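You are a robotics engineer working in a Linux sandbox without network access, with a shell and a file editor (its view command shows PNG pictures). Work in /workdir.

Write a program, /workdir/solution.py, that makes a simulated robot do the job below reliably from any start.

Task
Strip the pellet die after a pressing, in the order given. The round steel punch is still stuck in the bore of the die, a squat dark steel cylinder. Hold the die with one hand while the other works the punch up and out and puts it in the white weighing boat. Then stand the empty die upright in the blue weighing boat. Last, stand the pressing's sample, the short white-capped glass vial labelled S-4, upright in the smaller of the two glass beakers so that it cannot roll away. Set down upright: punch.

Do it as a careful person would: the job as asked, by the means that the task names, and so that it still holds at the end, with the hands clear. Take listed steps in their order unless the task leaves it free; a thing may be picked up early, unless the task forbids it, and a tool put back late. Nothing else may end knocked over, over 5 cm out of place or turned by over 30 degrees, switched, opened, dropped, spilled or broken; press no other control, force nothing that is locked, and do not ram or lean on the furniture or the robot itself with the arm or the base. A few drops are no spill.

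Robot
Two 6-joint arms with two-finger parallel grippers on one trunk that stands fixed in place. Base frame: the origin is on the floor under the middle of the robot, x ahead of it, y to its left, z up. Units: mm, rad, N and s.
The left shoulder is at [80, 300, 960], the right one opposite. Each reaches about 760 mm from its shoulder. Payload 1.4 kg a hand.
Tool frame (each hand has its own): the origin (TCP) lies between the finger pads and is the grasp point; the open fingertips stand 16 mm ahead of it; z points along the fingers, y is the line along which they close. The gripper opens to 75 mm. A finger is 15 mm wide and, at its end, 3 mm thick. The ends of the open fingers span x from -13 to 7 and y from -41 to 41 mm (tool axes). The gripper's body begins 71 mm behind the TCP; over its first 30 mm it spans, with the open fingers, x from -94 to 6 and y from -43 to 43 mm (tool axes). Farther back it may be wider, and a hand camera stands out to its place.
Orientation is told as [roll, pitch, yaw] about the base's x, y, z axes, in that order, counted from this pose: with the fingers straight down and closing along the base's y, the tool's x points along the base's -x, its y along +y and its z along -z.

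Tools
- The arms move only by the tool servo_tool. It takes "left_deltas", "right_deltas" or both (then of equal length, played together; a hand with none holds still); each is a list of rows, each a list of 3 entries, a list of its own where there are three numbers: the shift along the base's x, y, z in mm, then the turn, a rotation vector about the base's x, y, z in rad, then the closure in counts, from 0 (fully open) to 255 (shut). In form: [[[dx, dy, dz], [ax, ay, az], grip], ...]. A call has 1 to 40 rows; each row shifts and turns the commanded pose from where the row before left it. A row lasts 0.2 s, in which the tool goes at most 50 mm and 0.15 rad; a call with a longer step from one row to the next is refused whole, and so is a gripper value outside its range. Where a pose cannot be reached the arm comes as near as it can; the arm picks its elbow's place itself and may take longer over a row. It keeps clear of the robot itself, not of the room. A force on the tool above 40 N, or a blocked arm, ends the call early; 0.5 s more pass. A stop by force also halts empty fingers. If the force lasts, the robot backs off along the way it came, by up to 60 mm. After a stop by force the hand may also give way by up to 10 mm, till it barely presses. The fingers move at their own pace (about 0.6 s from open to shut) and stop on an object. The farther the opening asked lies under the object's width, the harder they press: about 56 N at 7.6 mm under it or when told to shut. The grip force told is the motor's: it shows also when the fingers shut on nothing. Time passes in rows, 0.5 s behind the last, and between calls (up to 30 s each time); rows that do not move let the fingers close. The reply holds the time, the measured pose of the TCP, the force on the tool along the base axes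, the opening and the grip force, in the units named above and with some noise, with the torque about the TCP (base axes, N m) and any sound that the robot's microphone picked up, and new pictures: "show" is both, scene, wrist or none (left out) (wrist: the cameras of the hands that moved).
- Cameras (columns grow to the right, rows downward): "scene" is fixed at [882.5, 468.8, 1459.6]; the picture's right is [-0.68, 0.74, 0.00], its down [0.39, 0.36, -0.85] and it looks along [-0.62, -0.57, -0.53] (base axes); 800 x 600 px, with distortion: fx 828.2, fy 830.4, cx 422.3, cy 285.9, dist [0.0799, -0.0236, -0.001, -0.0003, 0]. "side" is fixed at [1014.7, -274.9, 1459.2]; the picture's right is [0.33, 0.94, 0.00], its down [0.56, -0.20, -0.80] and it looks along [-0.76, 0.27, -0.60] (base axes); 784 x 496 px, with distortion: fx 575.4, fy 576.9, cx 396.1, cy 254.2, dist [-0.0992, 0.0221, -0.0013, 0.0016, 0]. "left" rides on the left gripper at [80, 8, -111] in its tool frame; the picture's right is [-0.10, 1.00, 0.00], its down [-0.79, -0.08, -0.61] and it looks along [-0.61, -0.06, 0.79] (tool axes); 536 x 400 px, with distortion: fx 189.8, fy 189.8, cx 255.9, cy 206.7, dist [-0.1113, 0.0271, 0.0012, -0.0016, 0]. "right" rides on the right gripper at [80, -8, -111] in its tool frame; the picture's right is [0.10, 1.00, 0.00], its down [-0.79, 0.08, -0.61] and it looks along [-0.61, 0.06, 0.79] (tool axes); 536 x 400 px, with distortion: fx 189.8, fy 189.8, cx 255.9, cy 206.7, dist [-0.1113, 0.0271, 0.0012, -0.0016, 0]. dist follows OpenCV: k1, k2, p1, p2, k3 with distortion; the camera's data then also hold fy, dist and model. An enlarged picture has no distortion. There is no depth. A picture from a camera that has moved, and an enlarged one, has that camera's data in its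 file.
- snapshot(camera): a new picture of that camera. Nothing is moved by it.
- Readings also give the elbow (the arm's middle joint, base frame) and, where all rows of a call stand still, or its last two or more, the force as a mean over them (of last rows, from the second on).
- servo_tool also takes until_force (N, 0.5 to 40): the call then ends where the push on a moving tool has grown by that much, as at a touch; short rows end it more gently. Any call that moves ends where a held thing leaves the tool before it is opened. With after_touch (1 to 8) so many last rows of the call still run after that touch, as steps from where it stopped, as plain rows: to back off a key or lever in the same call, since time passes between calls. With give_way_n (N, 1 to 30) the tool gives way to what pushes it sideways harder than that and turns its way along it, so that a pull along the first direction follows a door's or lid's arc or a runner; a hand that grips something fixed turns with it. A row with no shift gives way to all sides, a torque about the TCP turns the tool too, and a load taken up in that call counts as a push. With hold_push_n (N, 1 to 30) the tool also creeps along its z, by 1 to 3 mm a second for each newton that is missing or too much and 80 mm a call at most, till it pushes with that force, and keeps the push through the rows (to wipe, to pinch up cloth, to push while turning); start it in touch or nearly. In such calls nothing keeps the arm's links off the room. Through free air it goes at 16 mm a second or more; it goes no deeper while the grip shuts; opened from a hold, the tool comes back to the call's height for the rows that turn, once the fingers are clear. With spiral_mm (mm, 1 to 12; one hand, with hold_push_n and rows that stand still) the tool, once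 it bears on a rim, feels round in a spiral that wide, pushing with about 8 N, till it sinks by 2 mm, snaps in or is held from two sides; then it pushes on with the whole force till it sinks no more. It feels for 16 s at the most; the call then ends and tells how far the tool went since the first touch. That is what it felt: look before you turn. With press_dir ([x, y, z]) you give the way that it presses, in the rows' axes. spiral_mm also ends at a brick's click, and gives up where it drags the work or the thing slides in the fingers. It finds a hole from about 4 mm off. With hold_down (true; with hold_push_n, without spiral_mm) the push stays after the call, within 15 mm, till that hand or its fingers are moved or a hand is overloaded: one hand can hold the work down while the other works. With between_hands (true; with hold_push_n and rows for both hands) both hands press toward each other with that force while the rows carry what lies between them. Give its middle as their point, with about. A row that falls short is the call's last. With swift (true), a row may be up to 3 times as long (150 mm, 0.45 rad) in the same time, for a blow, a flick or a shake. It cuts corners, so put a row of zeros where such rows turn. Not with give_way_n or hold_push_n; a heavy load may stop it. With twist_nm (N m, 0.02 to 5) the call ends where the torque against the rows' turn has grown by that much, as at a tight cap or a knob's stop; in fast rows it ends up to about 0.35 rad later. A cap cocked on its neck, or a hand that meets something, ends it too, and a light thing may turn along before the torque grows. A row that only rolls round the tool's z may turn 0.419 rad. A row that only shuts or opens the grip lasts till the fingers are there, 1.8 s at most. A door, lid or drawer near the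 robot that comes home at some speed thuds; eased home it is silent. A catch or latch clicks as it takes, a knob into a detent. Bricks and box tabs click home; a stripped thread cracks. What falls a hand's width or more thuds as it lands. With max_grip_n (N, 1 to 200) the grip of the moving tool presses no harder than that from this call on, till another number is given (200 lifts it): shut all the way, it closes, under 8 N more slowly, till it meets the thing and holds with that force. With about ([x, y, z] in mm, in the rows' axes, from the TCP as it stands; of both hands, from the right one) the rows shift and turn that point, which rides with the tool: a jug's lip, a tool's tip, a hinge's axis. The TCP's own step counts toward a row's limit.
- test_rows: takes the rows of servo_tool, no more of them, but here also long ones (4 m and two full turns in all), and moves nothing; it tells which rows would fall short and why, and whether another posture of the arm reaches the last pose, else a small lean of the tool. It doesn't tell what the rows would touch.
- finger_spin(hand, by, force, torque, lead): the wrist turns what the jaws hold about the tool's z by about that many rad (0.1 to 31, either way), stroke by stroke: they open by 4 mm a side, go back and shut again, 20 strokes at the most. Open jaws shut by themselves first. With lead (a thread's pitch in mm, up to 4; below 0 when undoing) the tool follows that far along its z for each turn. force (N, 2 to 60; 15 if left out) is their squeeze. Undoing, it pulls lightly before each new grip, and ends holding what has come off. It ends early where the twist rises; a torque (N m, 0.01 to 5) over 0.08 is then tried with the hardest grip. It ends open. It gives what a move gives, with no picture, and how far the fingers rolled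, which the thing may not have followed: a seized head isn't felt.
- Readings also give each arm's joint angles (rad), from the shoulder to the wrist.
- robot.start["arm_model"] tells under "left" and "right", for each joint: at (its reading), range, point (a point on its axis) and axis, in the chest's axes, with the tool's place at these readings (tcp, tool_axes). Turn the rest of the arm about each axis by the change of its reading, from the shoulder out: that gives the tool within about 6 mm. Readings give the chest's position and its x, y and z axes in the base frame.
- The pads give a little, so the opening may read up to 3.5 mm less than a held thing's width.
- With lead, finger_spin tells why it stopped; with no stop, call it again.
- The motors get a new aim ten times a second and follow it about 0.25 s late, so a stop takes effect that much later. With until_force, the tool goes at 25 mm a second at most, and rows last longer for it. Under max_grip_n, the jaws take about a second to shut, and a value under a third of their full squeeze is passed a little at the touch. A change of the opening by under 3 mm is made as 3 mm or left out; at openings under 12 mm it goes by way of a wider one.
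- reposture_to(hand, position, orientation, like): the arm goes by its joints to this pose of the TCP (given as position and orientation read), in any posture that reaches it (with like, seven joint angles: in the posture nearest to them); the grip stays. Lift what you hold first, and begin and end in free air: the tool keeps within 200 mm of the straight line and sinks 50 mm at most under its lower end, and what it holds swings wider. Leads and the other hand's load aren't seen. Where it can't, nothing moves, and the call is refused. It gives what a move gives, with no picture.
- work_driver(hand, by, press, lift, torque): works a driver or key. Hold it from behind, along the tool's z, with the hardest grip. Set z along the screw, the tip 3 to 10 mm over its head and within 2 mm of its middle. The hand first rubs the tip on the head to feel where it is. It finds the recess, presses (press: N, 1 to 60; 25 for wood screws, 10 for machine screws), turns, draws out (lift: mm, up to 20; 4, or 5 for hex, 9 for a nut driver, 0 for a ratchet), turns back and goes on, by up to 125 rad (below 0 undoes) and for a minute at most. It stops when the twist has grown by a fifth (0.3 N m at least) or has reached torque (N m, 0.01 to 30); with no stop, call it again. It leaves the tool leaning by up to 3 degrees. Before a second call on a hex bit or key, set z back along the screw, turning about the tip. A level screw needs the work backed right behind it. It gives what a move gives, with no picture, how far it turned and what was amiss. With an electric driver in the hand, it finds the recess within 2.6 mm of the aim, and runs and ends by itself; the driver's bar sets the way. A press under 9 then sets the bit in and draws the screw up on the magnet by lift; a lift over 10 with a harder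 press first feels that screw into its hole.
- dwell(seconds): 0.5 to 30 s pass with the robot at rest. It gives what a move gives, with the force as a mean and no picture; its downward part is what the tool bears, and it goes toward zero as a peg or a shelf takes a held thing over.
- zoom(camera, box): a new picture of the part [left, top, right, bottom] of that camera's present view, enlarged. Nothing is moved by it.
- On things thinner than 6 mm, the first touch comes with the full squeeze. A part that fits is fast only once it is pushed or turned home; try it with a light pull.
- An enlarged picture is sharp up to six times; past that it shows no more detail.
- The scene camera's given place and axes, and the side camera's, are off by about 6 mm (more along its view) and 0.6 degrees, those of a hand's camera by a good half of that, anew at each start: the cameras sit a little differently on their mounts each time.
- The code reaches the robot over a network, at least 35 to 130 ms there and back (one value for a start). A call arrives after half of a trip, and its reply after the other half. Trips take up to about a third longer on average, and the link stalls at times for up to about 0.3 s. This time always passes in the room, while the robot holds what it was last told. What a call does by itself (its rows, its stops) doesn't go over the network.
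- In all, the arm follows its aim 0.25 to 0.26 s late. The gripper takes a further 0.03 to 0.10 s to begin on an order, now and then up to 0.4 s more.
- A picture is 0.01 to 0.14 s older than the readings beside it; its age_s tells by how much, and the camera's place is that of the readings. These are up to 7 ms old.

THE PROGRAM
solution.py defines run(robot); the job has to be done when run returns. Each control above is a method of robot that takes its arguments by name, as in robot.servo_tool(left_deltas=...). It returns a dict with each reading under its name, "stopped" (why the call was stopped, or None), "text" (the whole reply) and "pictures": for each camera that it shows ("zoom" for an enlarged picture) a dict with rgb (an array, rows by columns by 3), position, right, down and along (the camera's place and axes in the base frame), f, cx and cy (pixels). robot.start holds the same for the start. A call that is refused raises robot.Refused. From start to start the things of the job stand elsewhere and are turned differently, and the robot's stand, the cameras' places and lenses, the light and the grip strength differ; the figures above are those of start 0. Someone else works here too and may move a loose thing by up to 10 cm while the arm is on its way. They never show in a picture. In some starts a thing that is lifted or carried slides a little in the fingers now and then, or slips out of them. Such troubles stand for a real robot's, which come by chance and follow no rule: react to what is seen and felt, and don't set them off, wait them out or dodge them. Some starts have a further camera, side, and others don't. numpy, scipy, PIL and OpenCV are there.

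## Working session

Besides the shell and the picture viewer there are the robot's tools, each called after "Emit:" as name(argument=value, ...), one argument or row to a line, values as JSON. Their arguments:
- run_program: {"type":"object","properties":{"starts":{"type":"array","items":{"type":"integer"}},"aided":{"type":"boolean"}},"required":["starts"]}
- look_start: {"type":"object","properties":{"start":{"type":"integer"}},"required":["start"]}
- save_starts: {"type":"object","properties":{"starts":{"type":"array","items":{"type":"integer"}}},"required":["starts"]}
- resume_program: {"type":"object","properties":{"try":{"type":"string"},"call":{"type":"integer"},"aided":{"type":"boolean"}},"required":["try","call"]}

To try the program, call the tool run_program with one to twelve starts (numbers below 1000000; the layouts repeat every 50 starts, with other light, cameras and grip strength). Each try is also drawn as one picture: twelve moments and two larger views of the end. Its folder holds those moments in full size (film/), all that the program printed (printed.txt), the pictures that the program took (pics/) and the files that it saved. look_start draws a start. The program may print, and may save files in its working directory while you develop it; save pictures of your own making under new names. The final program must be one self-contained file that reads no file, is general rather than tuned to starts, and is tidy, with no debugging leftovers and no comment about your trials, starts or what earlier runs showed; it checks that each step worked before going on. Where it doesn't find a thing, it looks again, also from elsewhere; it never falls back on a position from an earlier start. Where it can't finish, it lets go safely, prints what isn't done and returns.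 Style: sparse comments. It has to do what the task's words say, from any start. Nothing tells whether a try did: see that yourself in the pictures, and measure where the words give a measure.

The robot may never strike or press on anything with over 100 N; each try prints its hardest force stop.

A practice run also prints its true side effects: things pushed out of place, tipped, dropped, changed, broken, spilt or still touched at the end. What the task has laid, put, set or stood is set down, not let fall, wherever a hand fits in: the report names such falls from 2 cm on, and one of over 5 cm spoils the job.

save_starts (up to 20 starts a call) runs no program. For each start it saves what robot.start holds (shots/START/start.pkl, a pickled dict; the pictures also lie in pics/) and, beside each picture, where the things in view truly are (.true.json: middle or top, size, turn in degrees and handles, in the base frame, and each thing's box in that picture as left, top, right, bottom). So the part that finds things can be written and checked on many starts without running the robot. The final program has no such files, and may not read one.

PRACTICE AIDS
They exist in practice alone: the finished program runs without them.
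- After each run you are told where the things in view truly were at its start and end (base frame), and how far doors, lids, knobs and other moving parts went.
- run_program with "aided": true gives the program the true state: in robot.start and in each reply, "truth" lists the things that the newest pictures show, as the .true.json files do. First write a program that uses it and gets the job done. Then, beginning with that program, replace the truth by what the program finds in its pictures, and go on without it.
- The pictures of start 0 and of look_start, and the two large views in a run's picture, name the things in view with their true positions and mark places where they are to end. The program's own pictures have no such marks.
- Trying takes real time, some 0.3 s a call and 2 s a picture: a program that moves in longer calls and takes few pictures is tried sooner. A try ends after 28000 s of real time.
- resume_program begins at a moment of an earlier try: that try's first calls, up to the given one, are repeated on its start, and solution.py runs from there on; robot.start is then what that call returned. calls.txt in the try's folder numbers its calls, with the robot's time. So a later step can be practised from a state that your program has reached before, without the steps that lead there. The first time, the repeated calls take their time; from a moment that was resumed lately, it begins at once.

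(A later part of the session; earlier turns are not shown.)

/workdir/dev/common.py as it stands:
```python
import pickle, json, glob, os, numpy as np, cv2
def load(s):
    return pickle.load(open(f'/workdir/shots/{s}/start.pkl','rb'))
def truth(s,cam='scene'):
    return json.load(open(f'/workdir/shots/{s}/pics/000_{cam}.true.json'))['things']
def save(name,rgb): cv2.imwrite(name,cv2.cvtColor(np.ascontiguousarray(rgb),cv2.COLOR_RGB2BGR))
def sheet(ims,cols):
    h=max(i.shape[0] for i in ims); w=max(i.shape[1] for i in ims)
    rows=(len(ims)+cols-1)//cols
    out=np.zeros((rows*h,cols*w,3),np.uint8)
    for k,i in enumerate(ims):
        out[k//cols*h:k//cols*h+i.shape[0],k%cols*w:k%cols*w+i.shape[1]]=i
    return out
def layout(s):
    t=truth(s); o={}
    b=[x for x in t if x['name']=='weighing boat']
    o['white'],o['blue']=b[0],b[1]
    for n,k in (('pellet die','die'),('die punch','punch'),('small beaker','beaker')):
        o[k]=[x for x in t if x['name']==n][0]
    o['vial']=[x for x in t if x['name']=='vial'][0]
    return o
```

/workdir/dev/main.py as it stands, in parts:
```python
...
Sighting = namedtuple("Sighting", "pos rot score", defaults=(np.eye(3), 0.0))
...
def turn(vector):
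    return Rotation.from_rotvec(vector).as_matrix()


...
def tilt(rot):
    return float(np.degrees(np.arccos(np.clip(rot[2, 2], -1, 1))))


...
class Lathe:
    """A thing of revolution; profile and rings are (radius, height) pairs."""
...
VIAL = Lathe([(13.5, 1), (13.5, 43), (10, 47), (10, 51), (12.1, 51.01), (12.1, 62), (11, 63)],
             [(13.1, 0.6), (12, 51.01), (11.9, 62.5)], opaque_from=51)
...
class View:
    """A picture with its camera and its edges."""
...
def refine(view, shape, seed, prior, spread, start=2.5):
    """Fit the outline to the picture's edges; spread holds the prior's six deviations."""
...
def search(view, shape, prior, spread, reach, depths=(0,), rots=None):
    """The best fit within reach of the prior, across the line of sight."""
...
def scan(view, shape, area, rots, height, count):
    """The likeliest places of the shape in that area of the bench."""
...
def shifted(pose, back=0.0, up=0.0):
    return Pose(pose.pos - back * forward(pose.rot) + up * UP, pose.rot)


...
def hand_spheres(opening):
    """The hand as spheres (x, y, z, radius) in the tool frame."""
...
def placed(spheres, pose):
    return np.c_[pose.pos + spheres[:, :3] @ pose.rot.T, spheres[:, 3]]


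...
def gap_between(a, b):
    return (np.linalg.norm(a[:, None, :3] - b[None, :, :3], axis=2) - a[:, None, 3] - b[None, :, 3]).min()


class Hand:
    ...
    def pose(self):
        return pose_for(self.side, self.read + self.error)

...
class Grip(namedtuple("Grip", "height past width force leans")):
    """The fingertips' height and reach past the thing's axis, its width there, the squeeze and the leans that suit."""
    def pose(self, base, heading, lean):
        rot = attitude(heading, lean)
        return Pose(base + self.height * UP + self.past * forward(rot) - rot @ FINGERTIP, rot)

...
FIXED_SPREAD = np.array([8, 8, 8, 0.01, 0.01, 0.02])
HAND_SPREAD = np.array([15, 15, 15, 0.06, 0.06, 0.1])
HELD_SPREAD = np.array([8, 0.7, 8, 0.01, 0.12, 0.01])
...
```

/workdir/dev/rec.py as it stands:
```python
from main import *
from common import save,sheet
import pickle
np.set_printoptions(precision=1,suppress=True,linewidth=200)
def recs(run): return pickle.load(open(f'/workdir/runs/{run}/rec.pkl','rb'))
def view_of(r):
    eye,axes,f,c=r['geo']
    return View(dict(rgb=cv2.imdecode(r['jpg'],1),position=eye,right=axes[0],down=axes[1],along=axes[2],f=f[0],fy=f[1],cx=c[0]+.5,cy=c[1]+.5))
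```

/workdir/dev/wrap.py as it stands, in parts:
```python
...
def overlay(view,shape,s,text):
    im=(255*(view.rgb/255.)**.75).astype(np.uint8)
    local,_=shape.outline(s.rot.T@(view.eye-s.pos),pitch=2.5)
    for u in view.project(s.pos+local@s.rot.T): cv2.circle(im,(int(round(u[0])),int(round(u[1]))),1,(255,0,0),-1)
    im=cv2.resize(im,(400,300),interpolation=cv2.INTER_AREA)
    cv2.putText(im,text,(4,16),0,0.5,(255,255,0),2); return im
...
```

View /workdir/runs/011_start17/looks2.jpg

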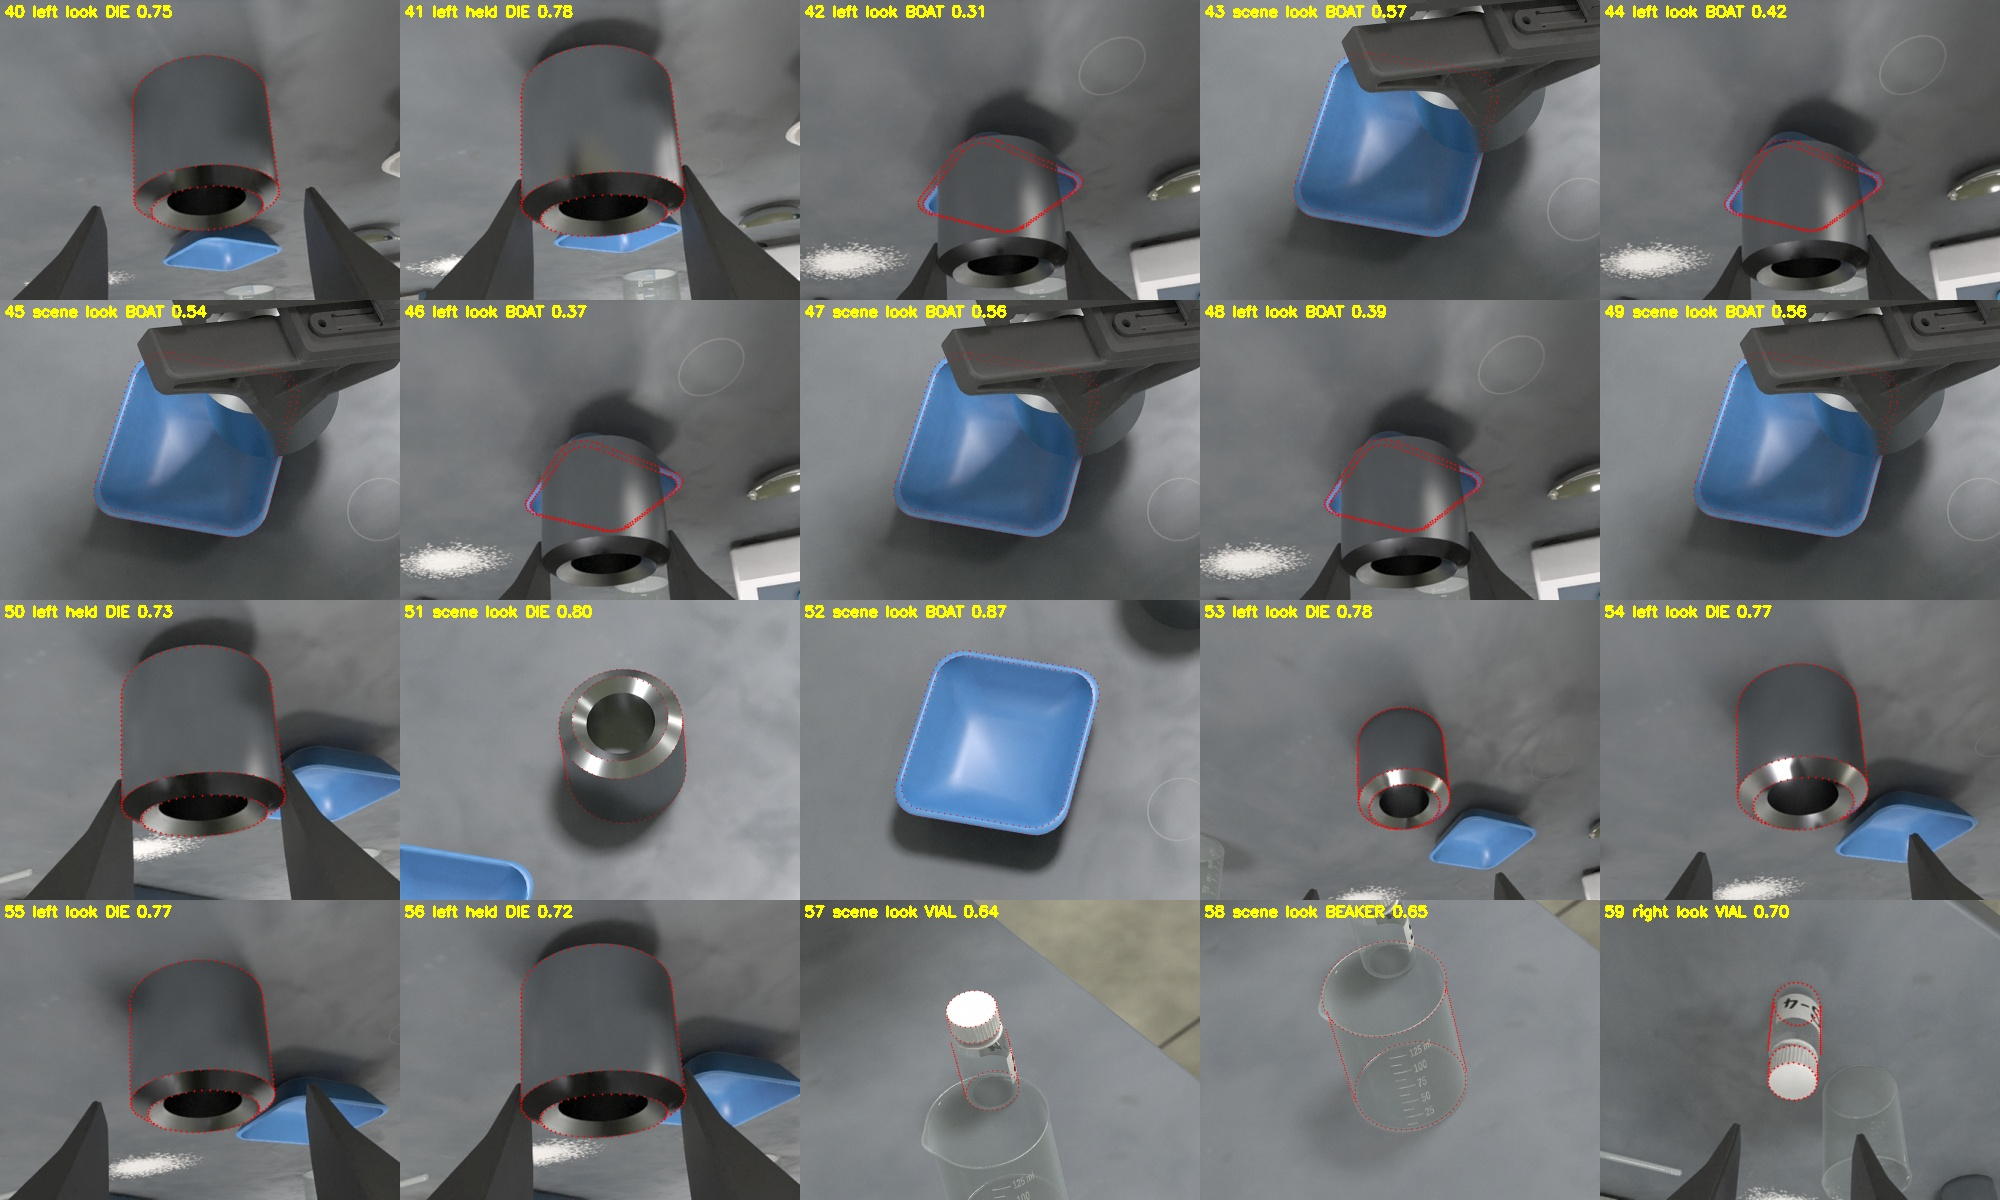

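View /workdir/runs/011_start17/looks3.jpg

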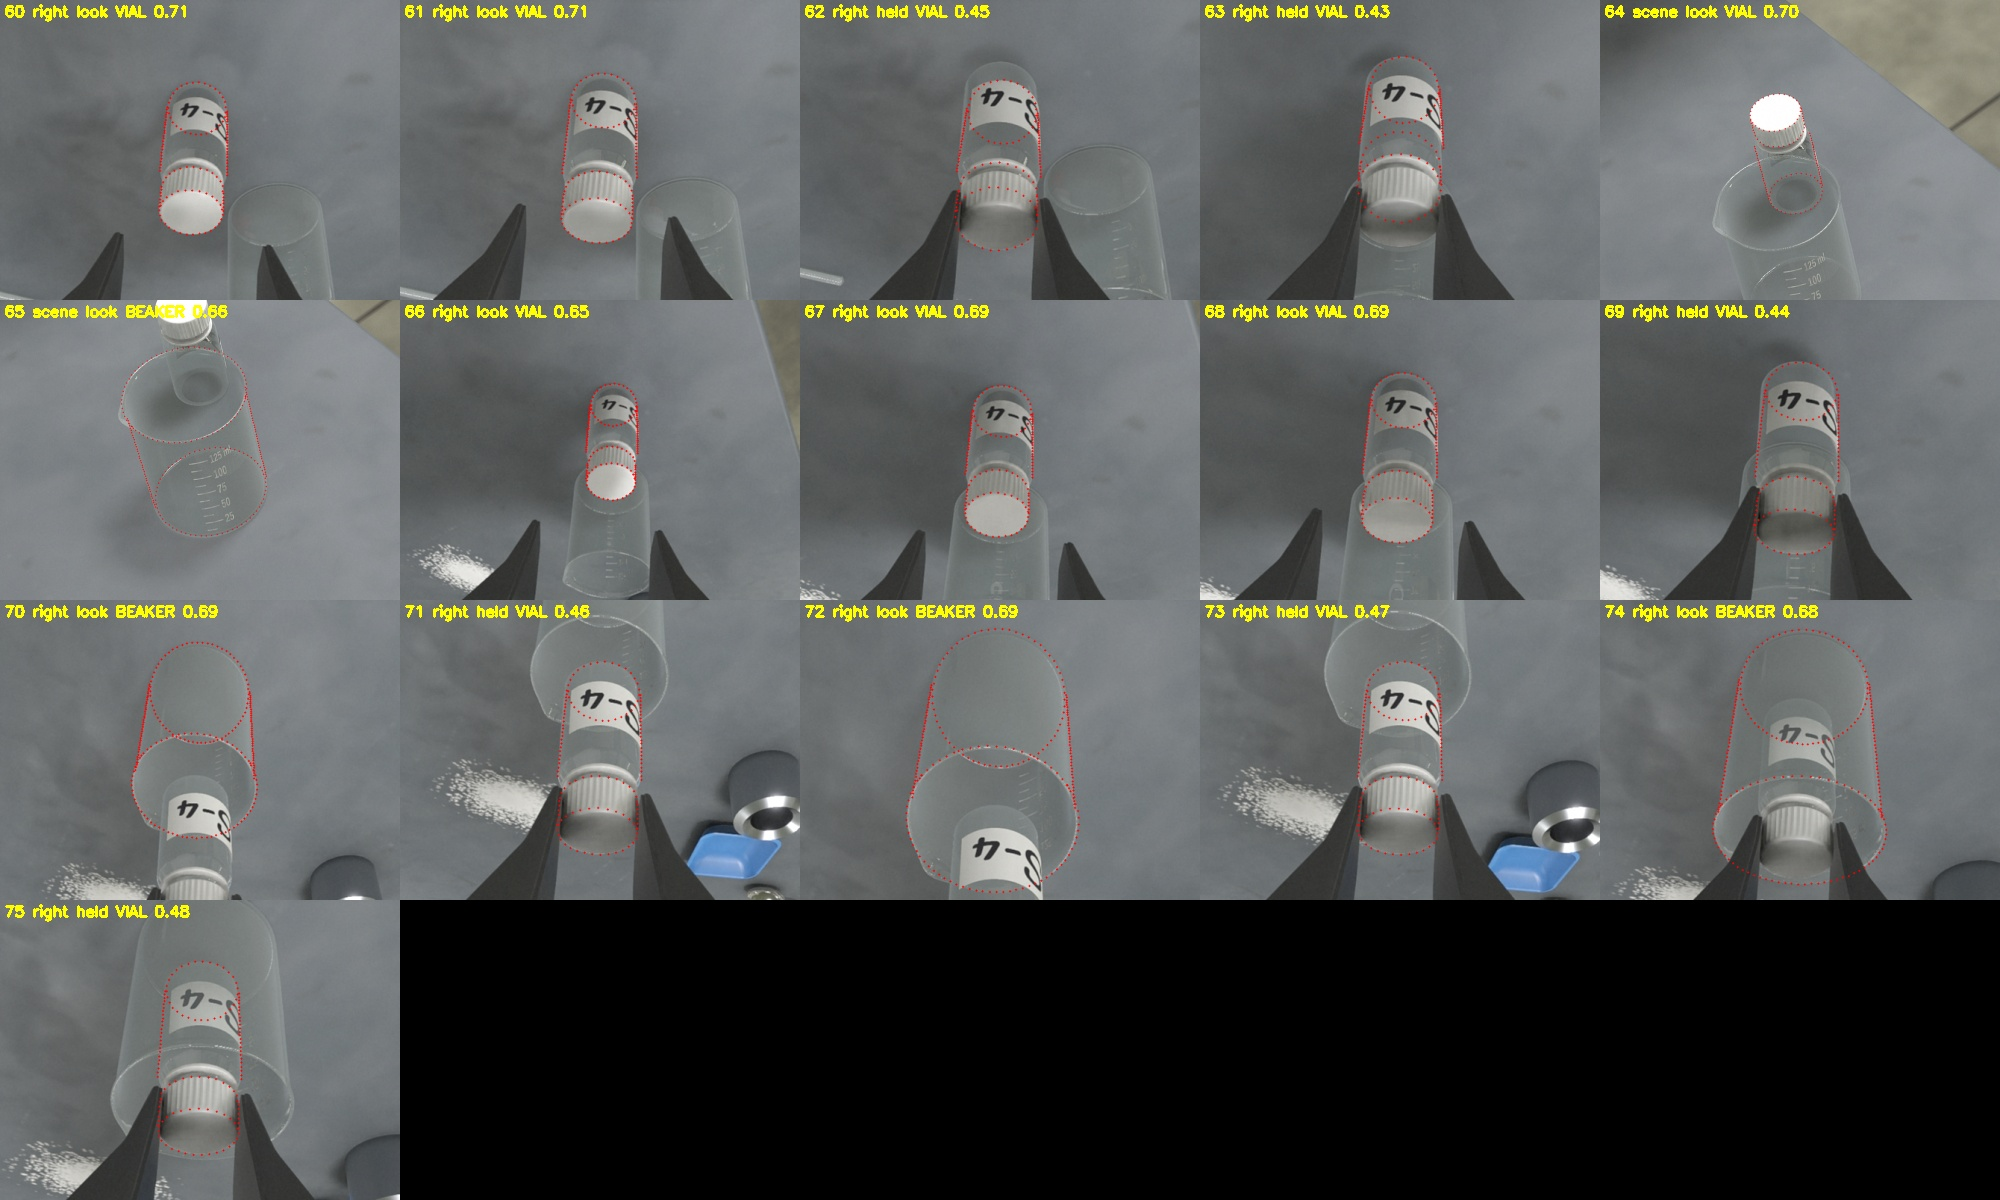

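```bash
cd /workdir; awk '$1+0<=50' runs/011_start2/log.txt | grep -v 'locate' | cut -c1-180 | head -60; python3 -c "
import sys; sys.path.insert(0,'dev')
from common import *
for k,v in layout(2).items(): print(k,v['centre'],v['yaw'])"; ls runs/011_start2/film
```

```text
  3.6 #3   look[0] left OpenFingers 0.80 [ 337.6  327.3 1061.2] d [-2.3 -1.   1.2] tilt 140.0 
  3.6 #3 calibrate left = None [-1.   1.   2.4]
  4.5 #5   look[1] right OpenFingers 0.87 [ 340.4 -329.3 1062. ] d [0.2 1.2 3.5] tilt 140.1 
  4.5 #5 calibrate right = None [ 2.4 -1.2  2.5]
  4.5 #5 > strip
  4.5 #7   look[2] scene BOAT 0.89 [ 521.3 -106.7  855.1] d [-1.7 -3.7 -4.9] tilt 0.4 | true [ 522. -110.  870.] tilt 0
  4.5 #9   look[3] scene BOAT 0.78 [507.4 115.  859.6] d [ 0.4 -0.  -0.4] tilt 0.3 | true [507. 112. 870.] tilt 0
  4.5 #11   look[4] scene LOADED0 0.77 [499.9   3.2 859.6] d [-1.1 -1.8 -0.4] tilt 0.4 | true [500.   0. 880.] tilt 0
  4.5 #13   look[5] scene BEAKER 0.70 [ 609.3 -240.4  864. ] d [-1.7  4.6  4. ] tilt 0.1 | true [ 611. -249.  898.] tilt 0
  4.5 #15   look[6] scene VIAL 0.69 [ 461.4 -190.2  865.1] d [2.4 2.8 5.1] tilt 0.4 | true [ 460. -200.  890.] tilt 0
  4.5 #15 plan_pull [499.9   3.2 860. ] = (0.21 75 -70) 
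  4.5 #15 > make_room 0.21
  4.5 #15 plan_pull [499.9   3.2 860. ] = (0.21 75 -70) 
  4.5 #15 plan_pull [519.9   3.2 860. ] = (-0.07 70 -70) 
  4.5 #15 plan_pull [539.9   3.2 860. ] = (-0.05 60 -90) 
  4.5 #15 plan_pull [499.9   3.2 860. ] = (0.21 75 -70) 
 14.7 #17   look[7] right LOADED0 0.62 [502.    5.8 872. ] d [ 2.1  2.6 12. ] tilt 2.5 | true [500.   0. 880.] tilt 0
 16.1 #19   look[8] right LOADED0 0.60 [491.8   4.4 861.2] d [-2.9  2.1  1.2] tilt 0.1 | true [500.   0. 880.] tilt 0
 20.1 #21   look[9] left LOADED0 0.55 [493.    2.6 850.6] d [-6.8 -0.6 -9.4] tilt 5.2 | true [500.   0. 880.] tilt 0
 21.4 #23   look[10] left LOADED0 0.59 [510.4   1.1 860.8] d [ 1.2 -0.   0.8] tilt 0.7 | true [500.   0. 880.] tilt 0
 22.8 #25   look[11] left LOADED0 0.57 [511.5   0.4 860.4] d [0.8 0.1 0.4] tilt 0.3 | true [500.   0. 880.] tilt 0
 28.7 #32 grip left 0 200 = None width 33.0
 29.8 #33   MOVE off right [ 8.7  4.2 12.7] calls 1 q [ 22.7  27.6  97.8   7.2  41.9 -36.6]
 29.8 #33       dq [  1.5  -3.8 -27.5  -8.7   0.6  -9.6] lag [ 0.9 15.5 25.1 12.4 -3.8 10.8] [1.3, -0.2, 1.6]
 31.7 #36   look[12] right LOADED0 0.53 [490.8   5.4 860.8] d [-1.4  1.8  0.8] tilt 0.1 | true [501.   1. 880.] tilt 0
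 36.9 #42   MOVE off right [-5.6  5.6 -2.3] calls 6 q [ 25.9  31.   97.4   5.4  39.9 -33.6]
 36.9 #42       dq [-10.5 -11.2  -4.1   3.6  13.2  -2.2] lag [ 15.3  25.3   3.6 -11.7 -14.    9.5] [1.0, -4.2, 4.1]
 36.9 #42       dq [ -7.    1.6   4.1 -11.1   2.8   2.1] lag [ 22.3  23.7  -0.5  -0.6 -16.8   7.4] [-0.6, -4.9, 3.1]
 36.9 #42       dq [-4.8  3.5 -9.2 19.  -0.1 -1.3] lag [ 27.1  16.9  -5.3  -5.6 -16.7   5. ] [-9.1, -9.0, 0.9]
 36.9 #42       dq [-2.7  2.  -4.2  1.5 -2.4 -1.8] lag [ 29.8   2.2  12.9 -21.1 -14.3   7.8] [8.3, -0.9, 0.5]
 36.9 #42       dq [  8.7   1.7   8.7 -16.8  -5.9   5.9] lag [21.   0.4  4.2 -4.3 -3.6  4.5] [7.4, 0.0, -0.9]
 36.9 #42       dq [15.9  1.1  2.7  3.5 -5.1  2.4] lag [ -2.8  -0.7 -12.5   6.1   6.7  -7.8] [-3.6, -1.8, -1.5]
 36.9 #42 ! strip the right hand doesn't get to its place
 36.9 #42 > recover
 36.9 #42 > let_go left 12
 37.8 #43 grip left 46.00 = None width 45.8
 41.3 #46 > park left right
 45.7 #47 > strip
 45.7 #48   look[13] scene BOAT 0.89 [ 521.3 -106.8  858.4] d [-0.  -0.1 -1.6] tilt 0.4 | true [ 522. -110.  870.] tilt 0
 45.7 #49   look[14] scene BOAT 0.80 [507.4 115.  861.1] d [0.  0.  1.1] tilt 0.2 | true [507. 112. 870.] tilt 0
 45.7 #50   look[15] scene LOADED0 0.75 [500.9   6.4 859.7] d [ 1.1  3.2 -0.3] tilt 0.4 | true [501.   4. 880.] tilt 0
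 45.7 #51   look[16] scene BEAKER 0.72 [ 609.5 -239.7  865.1] d [0.2 0.7 5.1] tilt 0.2 | true [ 611. -249.  898.] tilt 0
 45.7 #52   look[17] scene VIAL 0.22 [ 476.6 -202.3  864.5] d [ 15.2 -12.1   4.5] tilt 0.2 | true [ 470. -235.  874.] tilt 94
 45.7 #53   look[18] side VIAL 0.11 [ 466.6 -208.4  864.3] d [  5.2 -18.3   4.3] tilt 0.1 | true [ 470. -235.  874.] tilt 94
 45.7 #55   look[19] scene VIAL 0.26 [ 482.3 -205.8  864.7] d [-0.2 -4.6  4.7] tilt 0.3 | true [ 470. -235.  874.] tilt 94
 45.7 #56   look[20] scene VIAL 0.23 [ 471.2 -227.6  857.4] d [ 0.8  3.6 -2.6] tilt 0.1 | true [ 470. -235.  874.] tilt 94
 45.7 #57   look[21] scene VIAL 0.22 [ 496.  -164.7  858.3] d [-0.4  0.5 -1.7] tilt 0.0 | true [ 470. -235.  874.] tilt 94
 45.7 #58   look[22] scene VIAL 0.29 [ 591.4 -259.6  853. ] d [ 1.   5.6 -7. ] tilt 0.2 | true [ 470. -235.  874.] tilt 94
 45.7 #60   look[23] side VIAL 0.18 [ 511.9 -188.7  858.7] d [ 1.5  0.5 -1.3] tilt 0.0 | true [ 470. -235.  874.] tilt 94
 45.7 #61   look[24] side VIAL 0.13 [ 477.3 -206.6  868.7] d [-7.1 -5.5  8.7] tilt 0.1 | true [ 470. -235.  874.] tilt 94
 45.7 #62   look[25] side VIAL 0.17 [ 576.4 -215.5  864.6] d [-6.1 -0.4  4.6] tilt 0.1 | true [ 470. -235.  874.] tilt 94
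 45.7 #63   look[26] side VIAL 0.13 [556.6 -94.5 861. ] d [-1.9  0.6  1. ] tilt 0.1 | true [ 470. -235.  874.] tilt 94
 45.7 #65   look[27] left VIAL 0.20 [ 570.2 -285.8  854.6] d [-2.2  1.4 -5.4] tilt 1.4 | true [ 470. -235.  874.] tilt 94
 45.7 #66   look[28] left VIAL 0.20 [ 556.  -262.3  861.5] d [-2.4  0.9  1.5] tilt 1.5 | true [ 470. -235.  874.] tilt 94
 45.7 #67   look[29] left VIAL 0.12 [530.8 -40.1 860.5] d [-1.6 -2.9  0.5] tilt 0.9 | true [ 470. -235.  874.] tilt 94
 45.7 #68   look[30] left VIAL 0.20 [ 586.1 -311.3  861.7] d [ 1.7 -2.1  1.7] tilt 1.0 | true [ 470. -235.  874.] tilt 94
 45.7 #70   look[31] right VIAL 0.23 [ 335.8 -100.2  869.4] d [ 7.3 -7.1  9.4] tilt 1.1 | true [ 470. -235.  874.] tilt 94
 45.7 #71   look[32] right VIAL 0.11 [ 522.7 -243.9  855.5] d [-1.7 -6.7 -4.5] tilt 0.4 | true [ 470. -235.  874.] tilt 94
 45.7 #72   look[33] right VIAL 0.13 [ 434.4 -257.8  862.1] d [-4.   7.3  2.1] tilt 0.3 | true [ 470. -235.  874.] tilt 94
 45.7 #74   look[34] scene VIAL 0.25 [ 482.1 -206.6  863.8] d [ 1.1 -3.6  3.8] tilt 0.2 | true [ 470. -235.  874.] tilt 94
white [507.0, 112.0, 870.0] -10.0
blue [522.0, -110.0, 870.0] 64.0
die [500.0, 0.0, 880.0] -90.0
punch [500.0, 0.0, 893.0] -90.0
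beaker [611.0, -249.0, 898.0] -161.0
vial [460.0, -200.0, 890.0] -90.0
00_0s.png
01_9s.png
02_16s.png
03_33s.png
04_47s.png
05_60s.png
06_75s.png
07_94s.png
08_105s.png
09_117s.png
10_129s.png
11_141s.png
```

```bash
cd /workdir; ls runs/011_start2/pics | head -60 | tr '\n' ' '; python3 - <<'E'
import sys; sys.path.insert(0,'dev')
from main import *
import cv2
for rel in (180,170,160,150,145,140,130):
    print(rel,[ '%.1f'%gap_between(placed(hand_spheres(o),shifted(Grip(h,p,52,200,0).pose(np.zeros(3),90,l),b,u)),placed(hand_spheres(34),Grip(53.5,p2,0,0,0).pose(np.zeros(3),90-rel,l2))) for (h,p,l,p2,l2,b,u,o) in ((26,3,57,5,63,0,0,74),(26,3,57,5,63,20,10,74),(26,3,57,5,63,25,54,74),(30,2,60,3,63,0,0,74),(30,2,60,3,67,0,0,74),(30,0,60,3,70,0,0,74))])
im=cv2.imread('runs/011_start2/film/03_33s.png'); print(im.shape)
E
```

```text
000_left.json 000_left.png 000_right.json 000_right.png 000_scene.json 000_scene.png 000_side.json 000_side.png 003_zoom.json 003_zoom.png 005_zoom.json 005_zoom.png 006_scene.json 006_scene.png 007_zoom.json 007_zoom.png 008_scene.json 008_scene.png 009_zoom.json 009_zoom.png 010_scene.json 010_scene.png 011_zoom.json 011_zoom.png 012_scene.json 012_scene.png 013_zoom.json 013_zoom.png 014_scene.json 014_scene.png 015_zoom.json 015_zoom.png 017_zoom.json 017_zoom.png 020_zoom.json 020_zoom.png 022_zoom.json 022_zoom.png 025_zoom.json 025_zoom.png 027_zoom.json 027_zoom.png 039_zoom.json 039_zoom.png 054_zoom.json 054_zoom.png 055_zoom.json 055_zoom.png 056_zoom.json 056_zoom.png 057_zoom.json 057_zoom.png 058_zoom.json 058_zoom.png 059_zoom.json 059_zoom.png 060_scene.json 060_scene.png 061_zoom.json 061_zoom.png 180 ['16.8', '21.4', '26.9', '17.2', '17.1', '17.3']
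170 ['16.1', '21.1', '24.0', '16.6', '16.5', '16.8']
160 ['14.7', '20.8', '21.6', '15.2', '15.1', '15.4']
150 ['8.6', '20.6', '19.9', '12.3', '12.2', '13.4']
145 ['5.5', '19.9', '18.6', '10.9', '10.7', '11.7']
140 ['2.6', '19.0', '16.9', '9.9', '9.5', '10.3']
130 ['-2.5', '14.9', '12.0', '4.0', '5.3', '5.9']
(400, 640, 3)
```

View /workdir/runs/011_start2/film/03_33s.png

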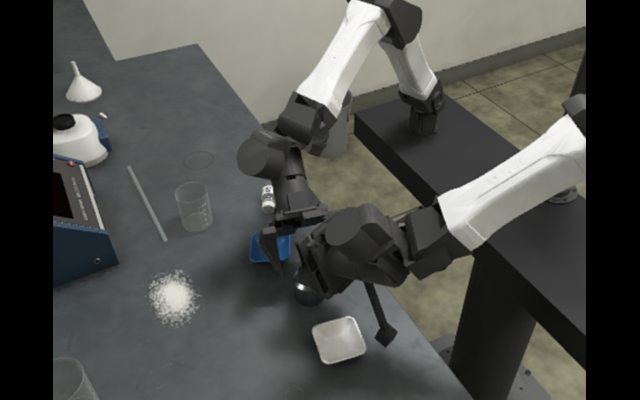

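```bash
cd /workdir; cp solution.py dev/stub.py; cat > solution.py <<'E'
import numpy as np
from scipy.spatial.transform import Rotation as R
def run(robot):
    def go(d=(0,0,0),a=(0,0,0),w=25.5,n=2,**k):
        g=int(round(255*(1-w/75)))
        return robot.servo_tool(right_deltas=[[(np.array(d)/n).tolist(),(np.array(a)/n).tolist(),g]]*n,**k)
    def tip(r):
        rot=R.from_euler('xyz',r['right_orientation']).as_matrix()@np.diag([-1,1,-1.])
        return np.array(r['right_position'])+rot@[-0.5,0,16],rot
    t0,rot=tip(robot.start); y=rot[:,1]
    def series(name,n,dz):
        for k in range(n):
            r=go(w=42,max_grip_n=6); r=go(w=42); t,rot=tip(r)
            print(name,'depth %.1f'%(21.2-(t[2]-t0[2])),'lean %.1f'%np.degrees(np.arccos(-rot[2,2])),'width',r['right_width'],'force',r['right_gripper_force'],(t-t0).round(1))
            go(w=25.5); r=go((0,0,dz))
        return r
    r=series('A',7,2.2)
    t,rot=tip(r)
    s=1 if (R.from_rotvec(y*0.1).as_matrix()@rot)[2,2]>rot[2,2] else -1
    r=go(a=s*y*0.21,n=4,about=(t-np.array(r['right_position'])+[0,0,8]).tolist())
    series('B',8,-2.2)
    go((0,0,60),n=5)
E
```

```text
(no output)
```

Emit:
resume_program(
  try="011_start17",
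  call=245,
  aided=true,
)

```text
start 17: the program ran to its end; ended at 397 s after 62 calls; force stops 0; side effects: none; picture: runs/012_start17/film.png
truly, at the start (base frame, mm): pellet die middle [450.0, 0.0, 880.0], turned -90.0 degrees; die punch middle [450.0, 0.0, 893.0], turned -90.0 degrees; weighing boat middle [501.0, 237.0, 870.0], turned 34.0 degrees; weighing boat middle [586.0, 84.0, 870.0], turned -55.0 degrees; vial middle [410.0, -200.0, 890.0], turned -90.0 degrees; small beaker middle [454.0, -128.0, 898.0], turned 162.0 degrees; vial cap middle [410.0, -200.0, 917.0], turned -90.0 degrees; stirring rod middle [630.0, -350.0, 863.0], turned -88.0 degrees; teaspoon middle [640.0, 230.0, 867.0], turned -86.0 degrees; tall vial middle [650.0, 450.0, 908.0], turned -90.0 degrees; vial cap middle [650.0, 450.0, 953.0], turned -90.0 degrees; pellet press power button middle [730.0, -405.0, 955.0], slid to -0.0 (shut 0.0, open 2.0); balance tare button middle [752.0, 200.0, 917.0], slid to -0.0 (shut 0.0, open 2.0); pellet press release button middle [757.0, -405.0, 976.0], slid to -0.0 (shut 0.0, open 2.0); tall vial middle [650.0, 627.0, 911.0], turned -80.0 degrees; vortex mixer middle [717.0, -570.0, 897.0], turned -90.0 degrees
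truly, at the end (base frame, mm): pellet die middle [515.0, 47.0, 880.0], turned -70.0 degrees; die punch middle [496.0, 238.0, 889.0], turned -2.0 degrees; weighing boat middle [502.0, 237.0, 870.0], turned 34.0 degrees; weighing boat middle [594.0, 86.0, 870.0], turned -66.0 degrees; vial middle [443.0, -134.0, 893.0], turned -72.0 degrees; small beaker middle [447.0, -131.0, 898.0], turned 174.0 degrees; vial cap middle [443.0, -134.0, 920.0], turned -72.0 degrees; stirring rod middle [630.0, -350.0, 863.0], turned -88.0 degrees; vial cap middle [650.0, 450.0, 953.0], turned -90.0 degrees; tall vial middle [650.0, 450.0, 908.0], turned -90.0 degrees; teaspoon middle [640.0, 230.0, 867.0], turned -86.0 degrees; pellet press power button middle [730.0, -405.0, 955.0], slid to -0.0 (shut 0.0, open 2.0); pellet press release button middle [757.0, -405.0, 976.0], slid to -0.0 (shut 0.0, open 2.0); large beaker middle [820.0, 40.0, 907.0], turned -90.0 degrees; pellet press guard door middle [811.0, -329.0, 1100.0], turned to 0.0 degrees (shut 0.0, open 115.0); pellet press start button middle [785.0, -405.0, 998.0], slid to -0.0 (shut 0.0, open 2.0)
truly, parts that move: pellet press power button slides from 0 (shut) to 2 (open) mm: -0 at the start, -0 to -0 on the way, -0 at the end; balance tare button slides from 0 (shut) to 2 (open) mm: -0 at the start, -0 to -0 on the way, -0 at the end; pellet press release button slides from 0 (shut) to 2 (open) mm: -0 at the start, -0 to -0 on the way, -0 at the end; balance right door slides from 0 (shut) to 150 (open) mm: 0 at the start, 0 to 0 on the way, 0 at the end; pellet press guard door turns from 0 (shut) to 115 (open) degrees: 0 at the start, 0 to 0 on the way, 0 at the end; pellet press start button slides from 0 (shut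) to 2 (open) mm: -0 at the start, -0 to -0 on the way, -0 at the end
A depth 21.2 lean 20.4 width 28.3 force 0.0 [ 0.1  0.1 -0. ]
A depth 21.4 lean 20.2 width 26.9 force 0.0 [-0.7 -0.3 -0.2]
A depth 21.2 lean 20.2 width 27.4 force 0.1 [-0.9 -0.3 -0. ]
A depth 21.0 lean 19.9 width 26.6 force 0.1 [-1.9 -1.4  0.2]
A depth 20.5 lean 19.5 width 26.9 force 0.0 [-3.5 -2.3  0.7]
A depth 18.0 lean 19.4 width 29.3 force 0.0 [-3.8 -2.8  3.2]
A depth 15.2 lean 19.3 width 31.0 force 0.1 [-4.2 -2.2  6. ]
B depth 13.9 lean 31.0 width 31.4 force 0.0 [-1.2 -1.1  7.3]
B depth 14.7 lean 31.1 width 30.7 force 0.0 [-1.  -0.9  6.5]
B depth 16.2 lean 31.4 width 29.8 force 0.1 [-0.3 -0.7  5. ]
B depth 16.4 lean 31.6 width 30.0 force 0.1 [ 0.1 -0.4  4.8]
B depth 17.6 lean 31.9 width 29.3 force 0.0 [ 1.1 -0.2  3.6]
B depth 17.5 lean 32.1 width 29.8 force 0.1 [1.5 0.1 3.7]
B depth 17.0 lean 33.3 width 33.1 force 0.0 [2.8 5.3 4.2]
B depth 18.6 lean 33.3 width 32.6 force 0.0 [3.3 3.6 2.6]
```

```bash
cd /workdir/dev; cp stub.py ../solution.py; cat > t7.py <<'E'
from rec import *
V2 = Lathe([(13.5, 1), (13.5, 43), (10, 47), (10, 51), (12.1, 51.01), (12.1, 62), (11, 63)],
             [(13.1, 0.6), (13.5,11.8),(13.5,32),(12, 51.01), (11.9, 62.5)], opaque_from=51)
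for run in ('011_start17','011_start38','010_start1','011_start2'):
  for k,r in enumerate(recs(run)):
    if r['name']!='VIAL' or (run=='011_start2' and k>6): continue
    v=view_of(r); pr=Sighting(*r['prior'][:2]); out=[]
    for sh in (VIAL,V2):
        if r['kind']=='held':
            t=refine(v,sh,pr,pr,HELD_SPREAD/[8,1,8,1,12,1],1.5)
            s=search(v,sh,pr,HELD_SPREAD,15,(-8,0,8),[turn([0,a,0])@pr.rot for a in np.arange(-.3,.31,.1)])
            out.append('tight %.2f %s wide %.2f %s %.1f'%(t.score,t.pos-pr.pos,s.score,s.pos-pr.pos,tilt(s.rot)-tilt(pr.rot)))
        elif r['cam'] in('left','right'):
            s=search(v,sh,pr,HAND_SPREAD,r['reach'],np.linspace(-.6,.6,5)*r['reach']); out.append('%.2f %s %.1f'%(s.score,s.pos,tilt(s.rot)))
        else:
            s=search(v,sh,pr,FIXED_SPREAD,r['reach']); out.append('%.2f %s'%(s.score,s.pos))
    print(run[4:],k,r['cam'],r['kind'],' | '.join(out))
E
python3 t7.py; python3 - <<'E'
import sys; sys.path.insert(0,'/workdir/dev')
from common import *
a=[]
for s in range(40):
    l=layout(s); d=np.array(l['die']['centre'][:2])
    a.append([np.array(l[k]['centre'][:2])-d for k in ('white','blue','beaker')])
a=np.array(a).astype(int)
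for i,k in enumerate(('white','blue','beaker')): print(k,' '.join('%d,%d'%tuple(x) for x in a[:,i]))
E
```

```text
start17 7 scene look 0.29 [ 734.  -330.4  870. ] | 0.25 [ 734.  -331.4  870. ]
start17 8 scene look 0.24 [ 292.2 -494.1  867. ] | 0.23 [ 294.2 -489.2  860.3]
start17 9 scene look 0.29 [471.5 267.2 859.7] | 0.26 [471.6 267.2 859.9]
start17 10 scene look 0.21 [526.6 189.1 860.2] | 0.20 [526.7 189.2 860.5]
start17 11 side look 0.66 [ 411.6 -199.4  865.1] | 0.54 [ 411.7 -199.5  865.3]
start17 57 scene look 0.64 [ 420.2 -201.7  866.6] | 0.52 [ 420.4 -201.3  867.2]
start17 59 right look 0.70 [ 408.3 -210.6  861.5] 0.7 | 0.63 [ 407.9 -210.7  861.8] 0.6
start17 60 right look 0.71 [ 408.4 -210.4  859.8] 0.5 | 0.64 [ 407.8 -210.5  860.1] 0.2
start17 61 right look 0.71 [ 407.1 -210.   859.2] 0.4 | 0.63 [ 406.7 -210.1  859.4] 0.3
start17 62 right held tight 0.37 [ 0.4 -0.8  0.2] wide 0.45 [-8.4 -0.5  2.7] 12.7 | tight 0.38 [ 0.7 -0.9  0.4] wide 0.47 [-0.2 -1.   1.2] 2.0
start17 63 right held tight 0.46 [ 0.  -0.   0.1] wide 0.43 [ 4.8 -0.3  5.2] 1.0 | tight 0.38 [-0.  -0.   0.1] wide 0.41 [ 0.2 -0.3  4.2] 3.2
start17 64 scene look 0.70 [ 424.2 -186.5  866.1] | 0.57 [ 424.3 -186.1  866.6]
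start17 66 right look 0.65 [ 410.7 -193.3  861. ] 0.6 | 0.60 [ 410.3 -193.7  861.3] 0.6
start17 67 right look 0.69 [ 412.5 -193.7  859.8] 0.3 | 0.63 [ 412.  -194.1  860.2] 0.2
start17 68 right look 0.69 [ 412.2 -193.9  859.2] 0.3 | 0.63 [ 412.  -194.1  859.4] 0.4
start17 69 right held tight 0.43 [-0.2 -1.   0.3] wide 0.44 [-0.7 -0.9  1.1] -0.4 | tight 0.44 [-0.2 -1.1  0.2] wide 0.44 [-0.2 -1.1  0.3] -0.0
start17 71 right held tight 0.46 [-0.1 -0.2  0. ] wide 0.46 [-0.3 -0.2  0.1] 0.4 | tight 0.43 [ 0.1 -0.3 -0.1] wide 0.43 [ 0.1 -0.3 -0.3] 0.2
start17 73 right held tight 0.47 [-0.1 -0.1  0.1] wide 0.47 [-0.1 -0.1  0.1] 0.1 | tight 0.46 [ 0.2 -0.2 -0.2] wide 0.46 [ 0.4 -0.3 -0.4] -0.2
start17 75 right held tight 0.47 [ 0.  -0.5 -0.1] wide 0.48 [ 0.  -0.5 -0.3] 0.1 | tight 0.45 [ 0.3 -0.4 -0.4] wide 0.37 [-8.7  0.4 -8.9] -6.7
start38 13 scene look 0.72 [ 473.5 -160.6  870.6] | 0.59 [ 474.  -160.7  871.2]
start38 41 scene look 0.71 [ 474.2 -160.9  870.3] | 0.58 [ 474.2 -160.9  870.4]
start38 43 right look 0.70 [ 458.9 -157.   860.1] 0.4 | 0.61 [ 458.6 -157.2  860.2] 0.4
start38 44 right look 0.72 [ 460.9 -158.7  859.9] 0.4 | 0.63 [ 460.7 -158.8  860. ] 0.4
start38 45 right look 0.66 [ 460.9 -159.1  859.5] 0.4 | 0.59 [ 460.7 -159.2  859.5] 0.3
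start38 46 right held tight 0.57 [-0.  -0.5  0.2] wide 0.57 [-0.1 -0.5  0.2] 0.3 | tight 0.52 [ 0.1 -0.5  0.1] wide 0.52 [ 0.  -0.5  0.1] 0.4
start38 48 right held tight 0.55 [-0.1 -0.1  0. ] wide 0.54 [-0.1 -0.1 -0.1] 0.4 | tight 0.51 [ 0.2 -0.1 -0.2] wide 0.51 [ 0.2 -0.1 -0.3] 0.2
start38 50 right held tight 0.54 [-0. -0.  0.] wide 0.54 [-0. -0. -0.] 0.1 | tight 0.49 [ 0.2 -0.  -0.2] wide 0.50 [ 0.2 -0.  -0.3] 0.0
start38 52 right held tight 0.50 [-0.   0.1 -0. ] wide 0.49 [ 0.4  0.  -1.4] -0.8 | tight 0.47 [ 0.2  0.  -0.2] wide 0.47 [ 0.2  0.  -0.3] 0.0
start1 18 scene look 0.75 [ 462.  -205.3  859.4] | 0.63 [ 462.2 -205.4  859.8]
start1 19 scene look 0.57 [686.6 462.3 866. ] | 0.44 [686.8 461.6 866.6]
start1 20 scene look 0.15 [792.6 311.  859.6] | 0.14 [792.8 310.4 860.2]
start1 21 scene look 0.15 [788.6 231.8 859.4] | 0.14 [788.7 231.9 859.2]
start1 45 scene look 0.75 [ 462.1 -205.3  859.5] | 0.63 [ 462.3 -205.4  860. ]
start1 47 right look 0.65 [ 456.  -202.4  861.1] 0.8 | 0.59 [ 455.5 -202.5  861.4] 0.7
start1 48 right look 0.68 [ 454.1 -203.   859.5] 0.4 | 0.61 [ 453.6 -203.1  859.7] 0.2
start1 49 right look 0.61 [ 454.  -203.2  859.2] 0.4 | 0.56 [ 453.5 -203.3  859.3] 0.1
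start1 50 right held tight 0.57 [ 0.1 -0.  -0.2] wide 0.57 [ 0.3  0.  -0.2] -0.1 | tight 0.52 [-0.1 -0.1 -0.1] wide 0.52 [-0.1 -0.1 -0.1] -0.1
start1 52 right held tight 0.47 [ 0.3 -0.2 -0.4] wide 0.47 [ 0.5 -0.2 -0.6] -0.3 | tight 0.45 [ 0.1 -0.1 -0.3] wide 0.45 [ 0.  -0.1 -0.5] -0.5
start1 54 right held tight 0.46 [ 1.  -0.2  0.1] wide 0.60 [ 1.8 -0.4 -2.3] 4.8 | tight 0.38 [ 1.3 -0.2 -0.1] wide 0.56 [ 1.5 -0.4 -2.2] 5.1
start1 56 right held tight 0.54 [ 0.2 -0.  -0.3] wide 0.54 [ 0.3 -0.  -0.3] 0.1 | tight 0.52 [-0.  -0.  -0.2] wide 0.51 [-0.1  0.  -0.3] -0.3
start2 6 scene look 0.69 [ 461.4 -190.2  865.1] | 0.56 [ 461.5 -189.8  865.5]
white 7,196 79,235 7,112 73,257 -4,174 21,142 63,180 48,174 -48,165 -56,175 105,70 -69,288 -70,254 -82,209 -68,225 -68,297 44,225 51,237 4,322 58,217 53,319 57,209 35,290 -39,91 105,280 -58,302 -15,129 93,99 3,316 59,319 89,285 -1,198 -84,194 -5,230 -37,108 60,184 60,211 -24,210 -19,168 83,184
blue 127,-39 96,-118 22,-110 81,-9 133,-144 123,-5 148,-71 137,40 124,80 138,-74 90,-100 80,-140 136,5 89,-55 97,-60 92,79 139,97 136,84 139,35 146,-154 129,54 137,53 137,-10 54,-99 93,93 124,55 105,39 35,-129 116,-43 100,42 123,-74 117,27 121,84 97,-42 99,17 95,-19 148,-75 100,-21 144,-70 104,66
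beaker 40,-146 73,-339 111,-249 73,-114 -17,-263 58,-293 84,-336 62,-281 51,-177 39,-332 70,-245 122,-281 85,-170 73,-226 82,-196 96,-150 35,-109 4,-128 8,-123 54,-307 29,-321 111,-263 8,-312 93,-309 59,-254 52,-329 87,-243 119,-301 55,-159 74,-316 17,-84 41,-241 86,-293 127,-140 53,-98 36,-177 -14,-138 76,-243 18,-115 121,-86
```

```bash
cd /workdir/dev; cat > t8.py <<'E'
from rec import *
import json,time
from wrap import overlay
def pic(run,name):
    j=json.load(open(f'/workdir/runs/{run}/pics/{name}.json')); j=dict(j); 
    j['rgb']=cv2.cvtColor(cv2.imread(f'/workdir/runs/{run}/pics/{name}.png'),cv2.COLOR_BGR2RGB); return j
j=pic('011_start2','060_scene'); print({k:v for k,v in j.items() if k!='rgb'})
def tipped(az,t): return turn(np.radians(t)*np.array([-np.sin(az),np.cos(az),0]))
import glob
ims=[]
for f in sorted(glob.glob('/workdir/runs/011_start2/pics/06*_s*.png'))[:2]:
    v=View(pic('011_start2',f.split('/')[-1][:-4])); t=time.time()
    rots=[tipped(a,90) for a in np.radians(np.arange(0,360,10))]
    c=scan(v,VIAL,np.array([[320,-340],[600,-60.]]),rots,13.5,5)
    print(f,time.time()-t)
    for s in c: print('  ',s.pos,s.pos+30*s.rot[:,2],s.rot[:,2].round(2),'%.2f'%s.score)
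R=recs('011_start2')
for k in (17,18,20,22,24,28,33):
    v=view_of(R[k]); t=time.time()
    c=scan(v,VIAL,np.array([[420,-290],[520,-180.]]),rots,13.5,4)
    if not c: continue
    f=max((refine(v,VIAL,s,s,np.array([8,8,8,.1,.1,.1])) for s in c),key=lambda s:s.score)
    print(k,R[k]['cam'],[round(float(s.score),2) for s in c],f.pos+30*f.rot[:,2],f.rot[:,2].round(2),'%.2f'%f.score,time.time()-t)
    ims.append(overlay(v,VIAL,f,'%d %.2f'%(k,f.score)))
save('/tmp/a.jpg',sheet(ims,4))
E
python3 t8.py; rm -f log.txt
```

```text
{'position': [740.3, 523.5, 1595.7], 'right': [-0.8756, 0.4831, 0.0], 'down': [0.3224, 0.5843, -0.7448], 'along': [-0.3598, -0.6521, -0.6673], 'f': 828.2, 'cx': 422.3, 'cy': 285.9, 'fy': 830.4, 'dist': [0.0799, -0.0236, -0.001, -0.0003, 0], 'model': 'radial', 'age_s': 0.09}
/workdir/runs/011_start2/pics/060_scene.png 1.8636605739593506
   [ 481.  -201.   873.5] [ 470.7 -229.2  873.5] [-0.3 -0.9  0. ] 0.53
   [ 463.  -251.   873.5] [ 473.3 -222.8  873.5] [0.3 0.9 0. ] 0.47
   [ 375.  -313.   873.5] [ 375.  -343.   873.5] [-0. -1.  0.] 0.41
   [495.  -85.  873.5] [523.2 -95.3 873.5] [ 0.9 -0.3  0. ] 0.37
   [ 503.  -169.   873.5] [ 488.  -195.   873.5] [-0.5 -0.9  0. ] 0.35
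/workdir/runs/011_start2/pics/065_side.png 1.78714919090271
   [ 479.  -207.   873.5] [ 464.  -233.   873.5] [-0.5 -0.9  0. ] 0.39
   [ 455.  -243.   873.5] [ 474.3 -220.   873.5] [0.6 0.8 0. ] 0.34
   [ 555.  -101.   873.5] [526.8 -90.7 873.5] [-0.9  0.3  0. ] 0.33
   [ 451.  -269.   873.5] [ 461.3 -240.8  873.5] [0.3 0.9 0. ] 0.30
   [ 361.  -293.   873.5] [ 331.  -293.   873.5] [-1.  0.  0.] 0.29
17 scene [0.26, 0.24, 0.21, 0.16] [ 471.9 -224.   879.9] [ 0.4  0.9 -0. ] 0.65 0.4987602233886719
18 side [0.36, 0.3, 0.2, 0.19] [ 470.4 -227.6  878.4] [ 0.5  0.9 -0.1] 0.53 0.43303656578063965
20 scene [0.25, 0.24, 0.2, 0.15] [ 472.  -223.8  880. ] [ 0.4  0.9 -0. ] 0.64 0.50111985206604
22 scene [0.06, 0.06, 0.05, 0.01] [ 558.  -256.2  874.6] [ 0.9 -0.3 -0. ] 0.19 0.21404099464416504
24 side [0.35, 0.29, 0.2, 0.19] [ 470.9 -227.4  878.9] [ 0.5  0.9 -0. ] 0.53 0.40226268768310547
28 left [0.22, 0.22, 0.17, 0.17] [ 572.3 -139.9  873. ] [ 0.5  0.9 -0. ] 0.24 0.29551148414611816
33 right [0.24, 0.19, 0.15, 0.11] [ 484.3 -244.5  878.6] [ 0.5  0.9 -0. ] 0.45 0.5216419696807861
```

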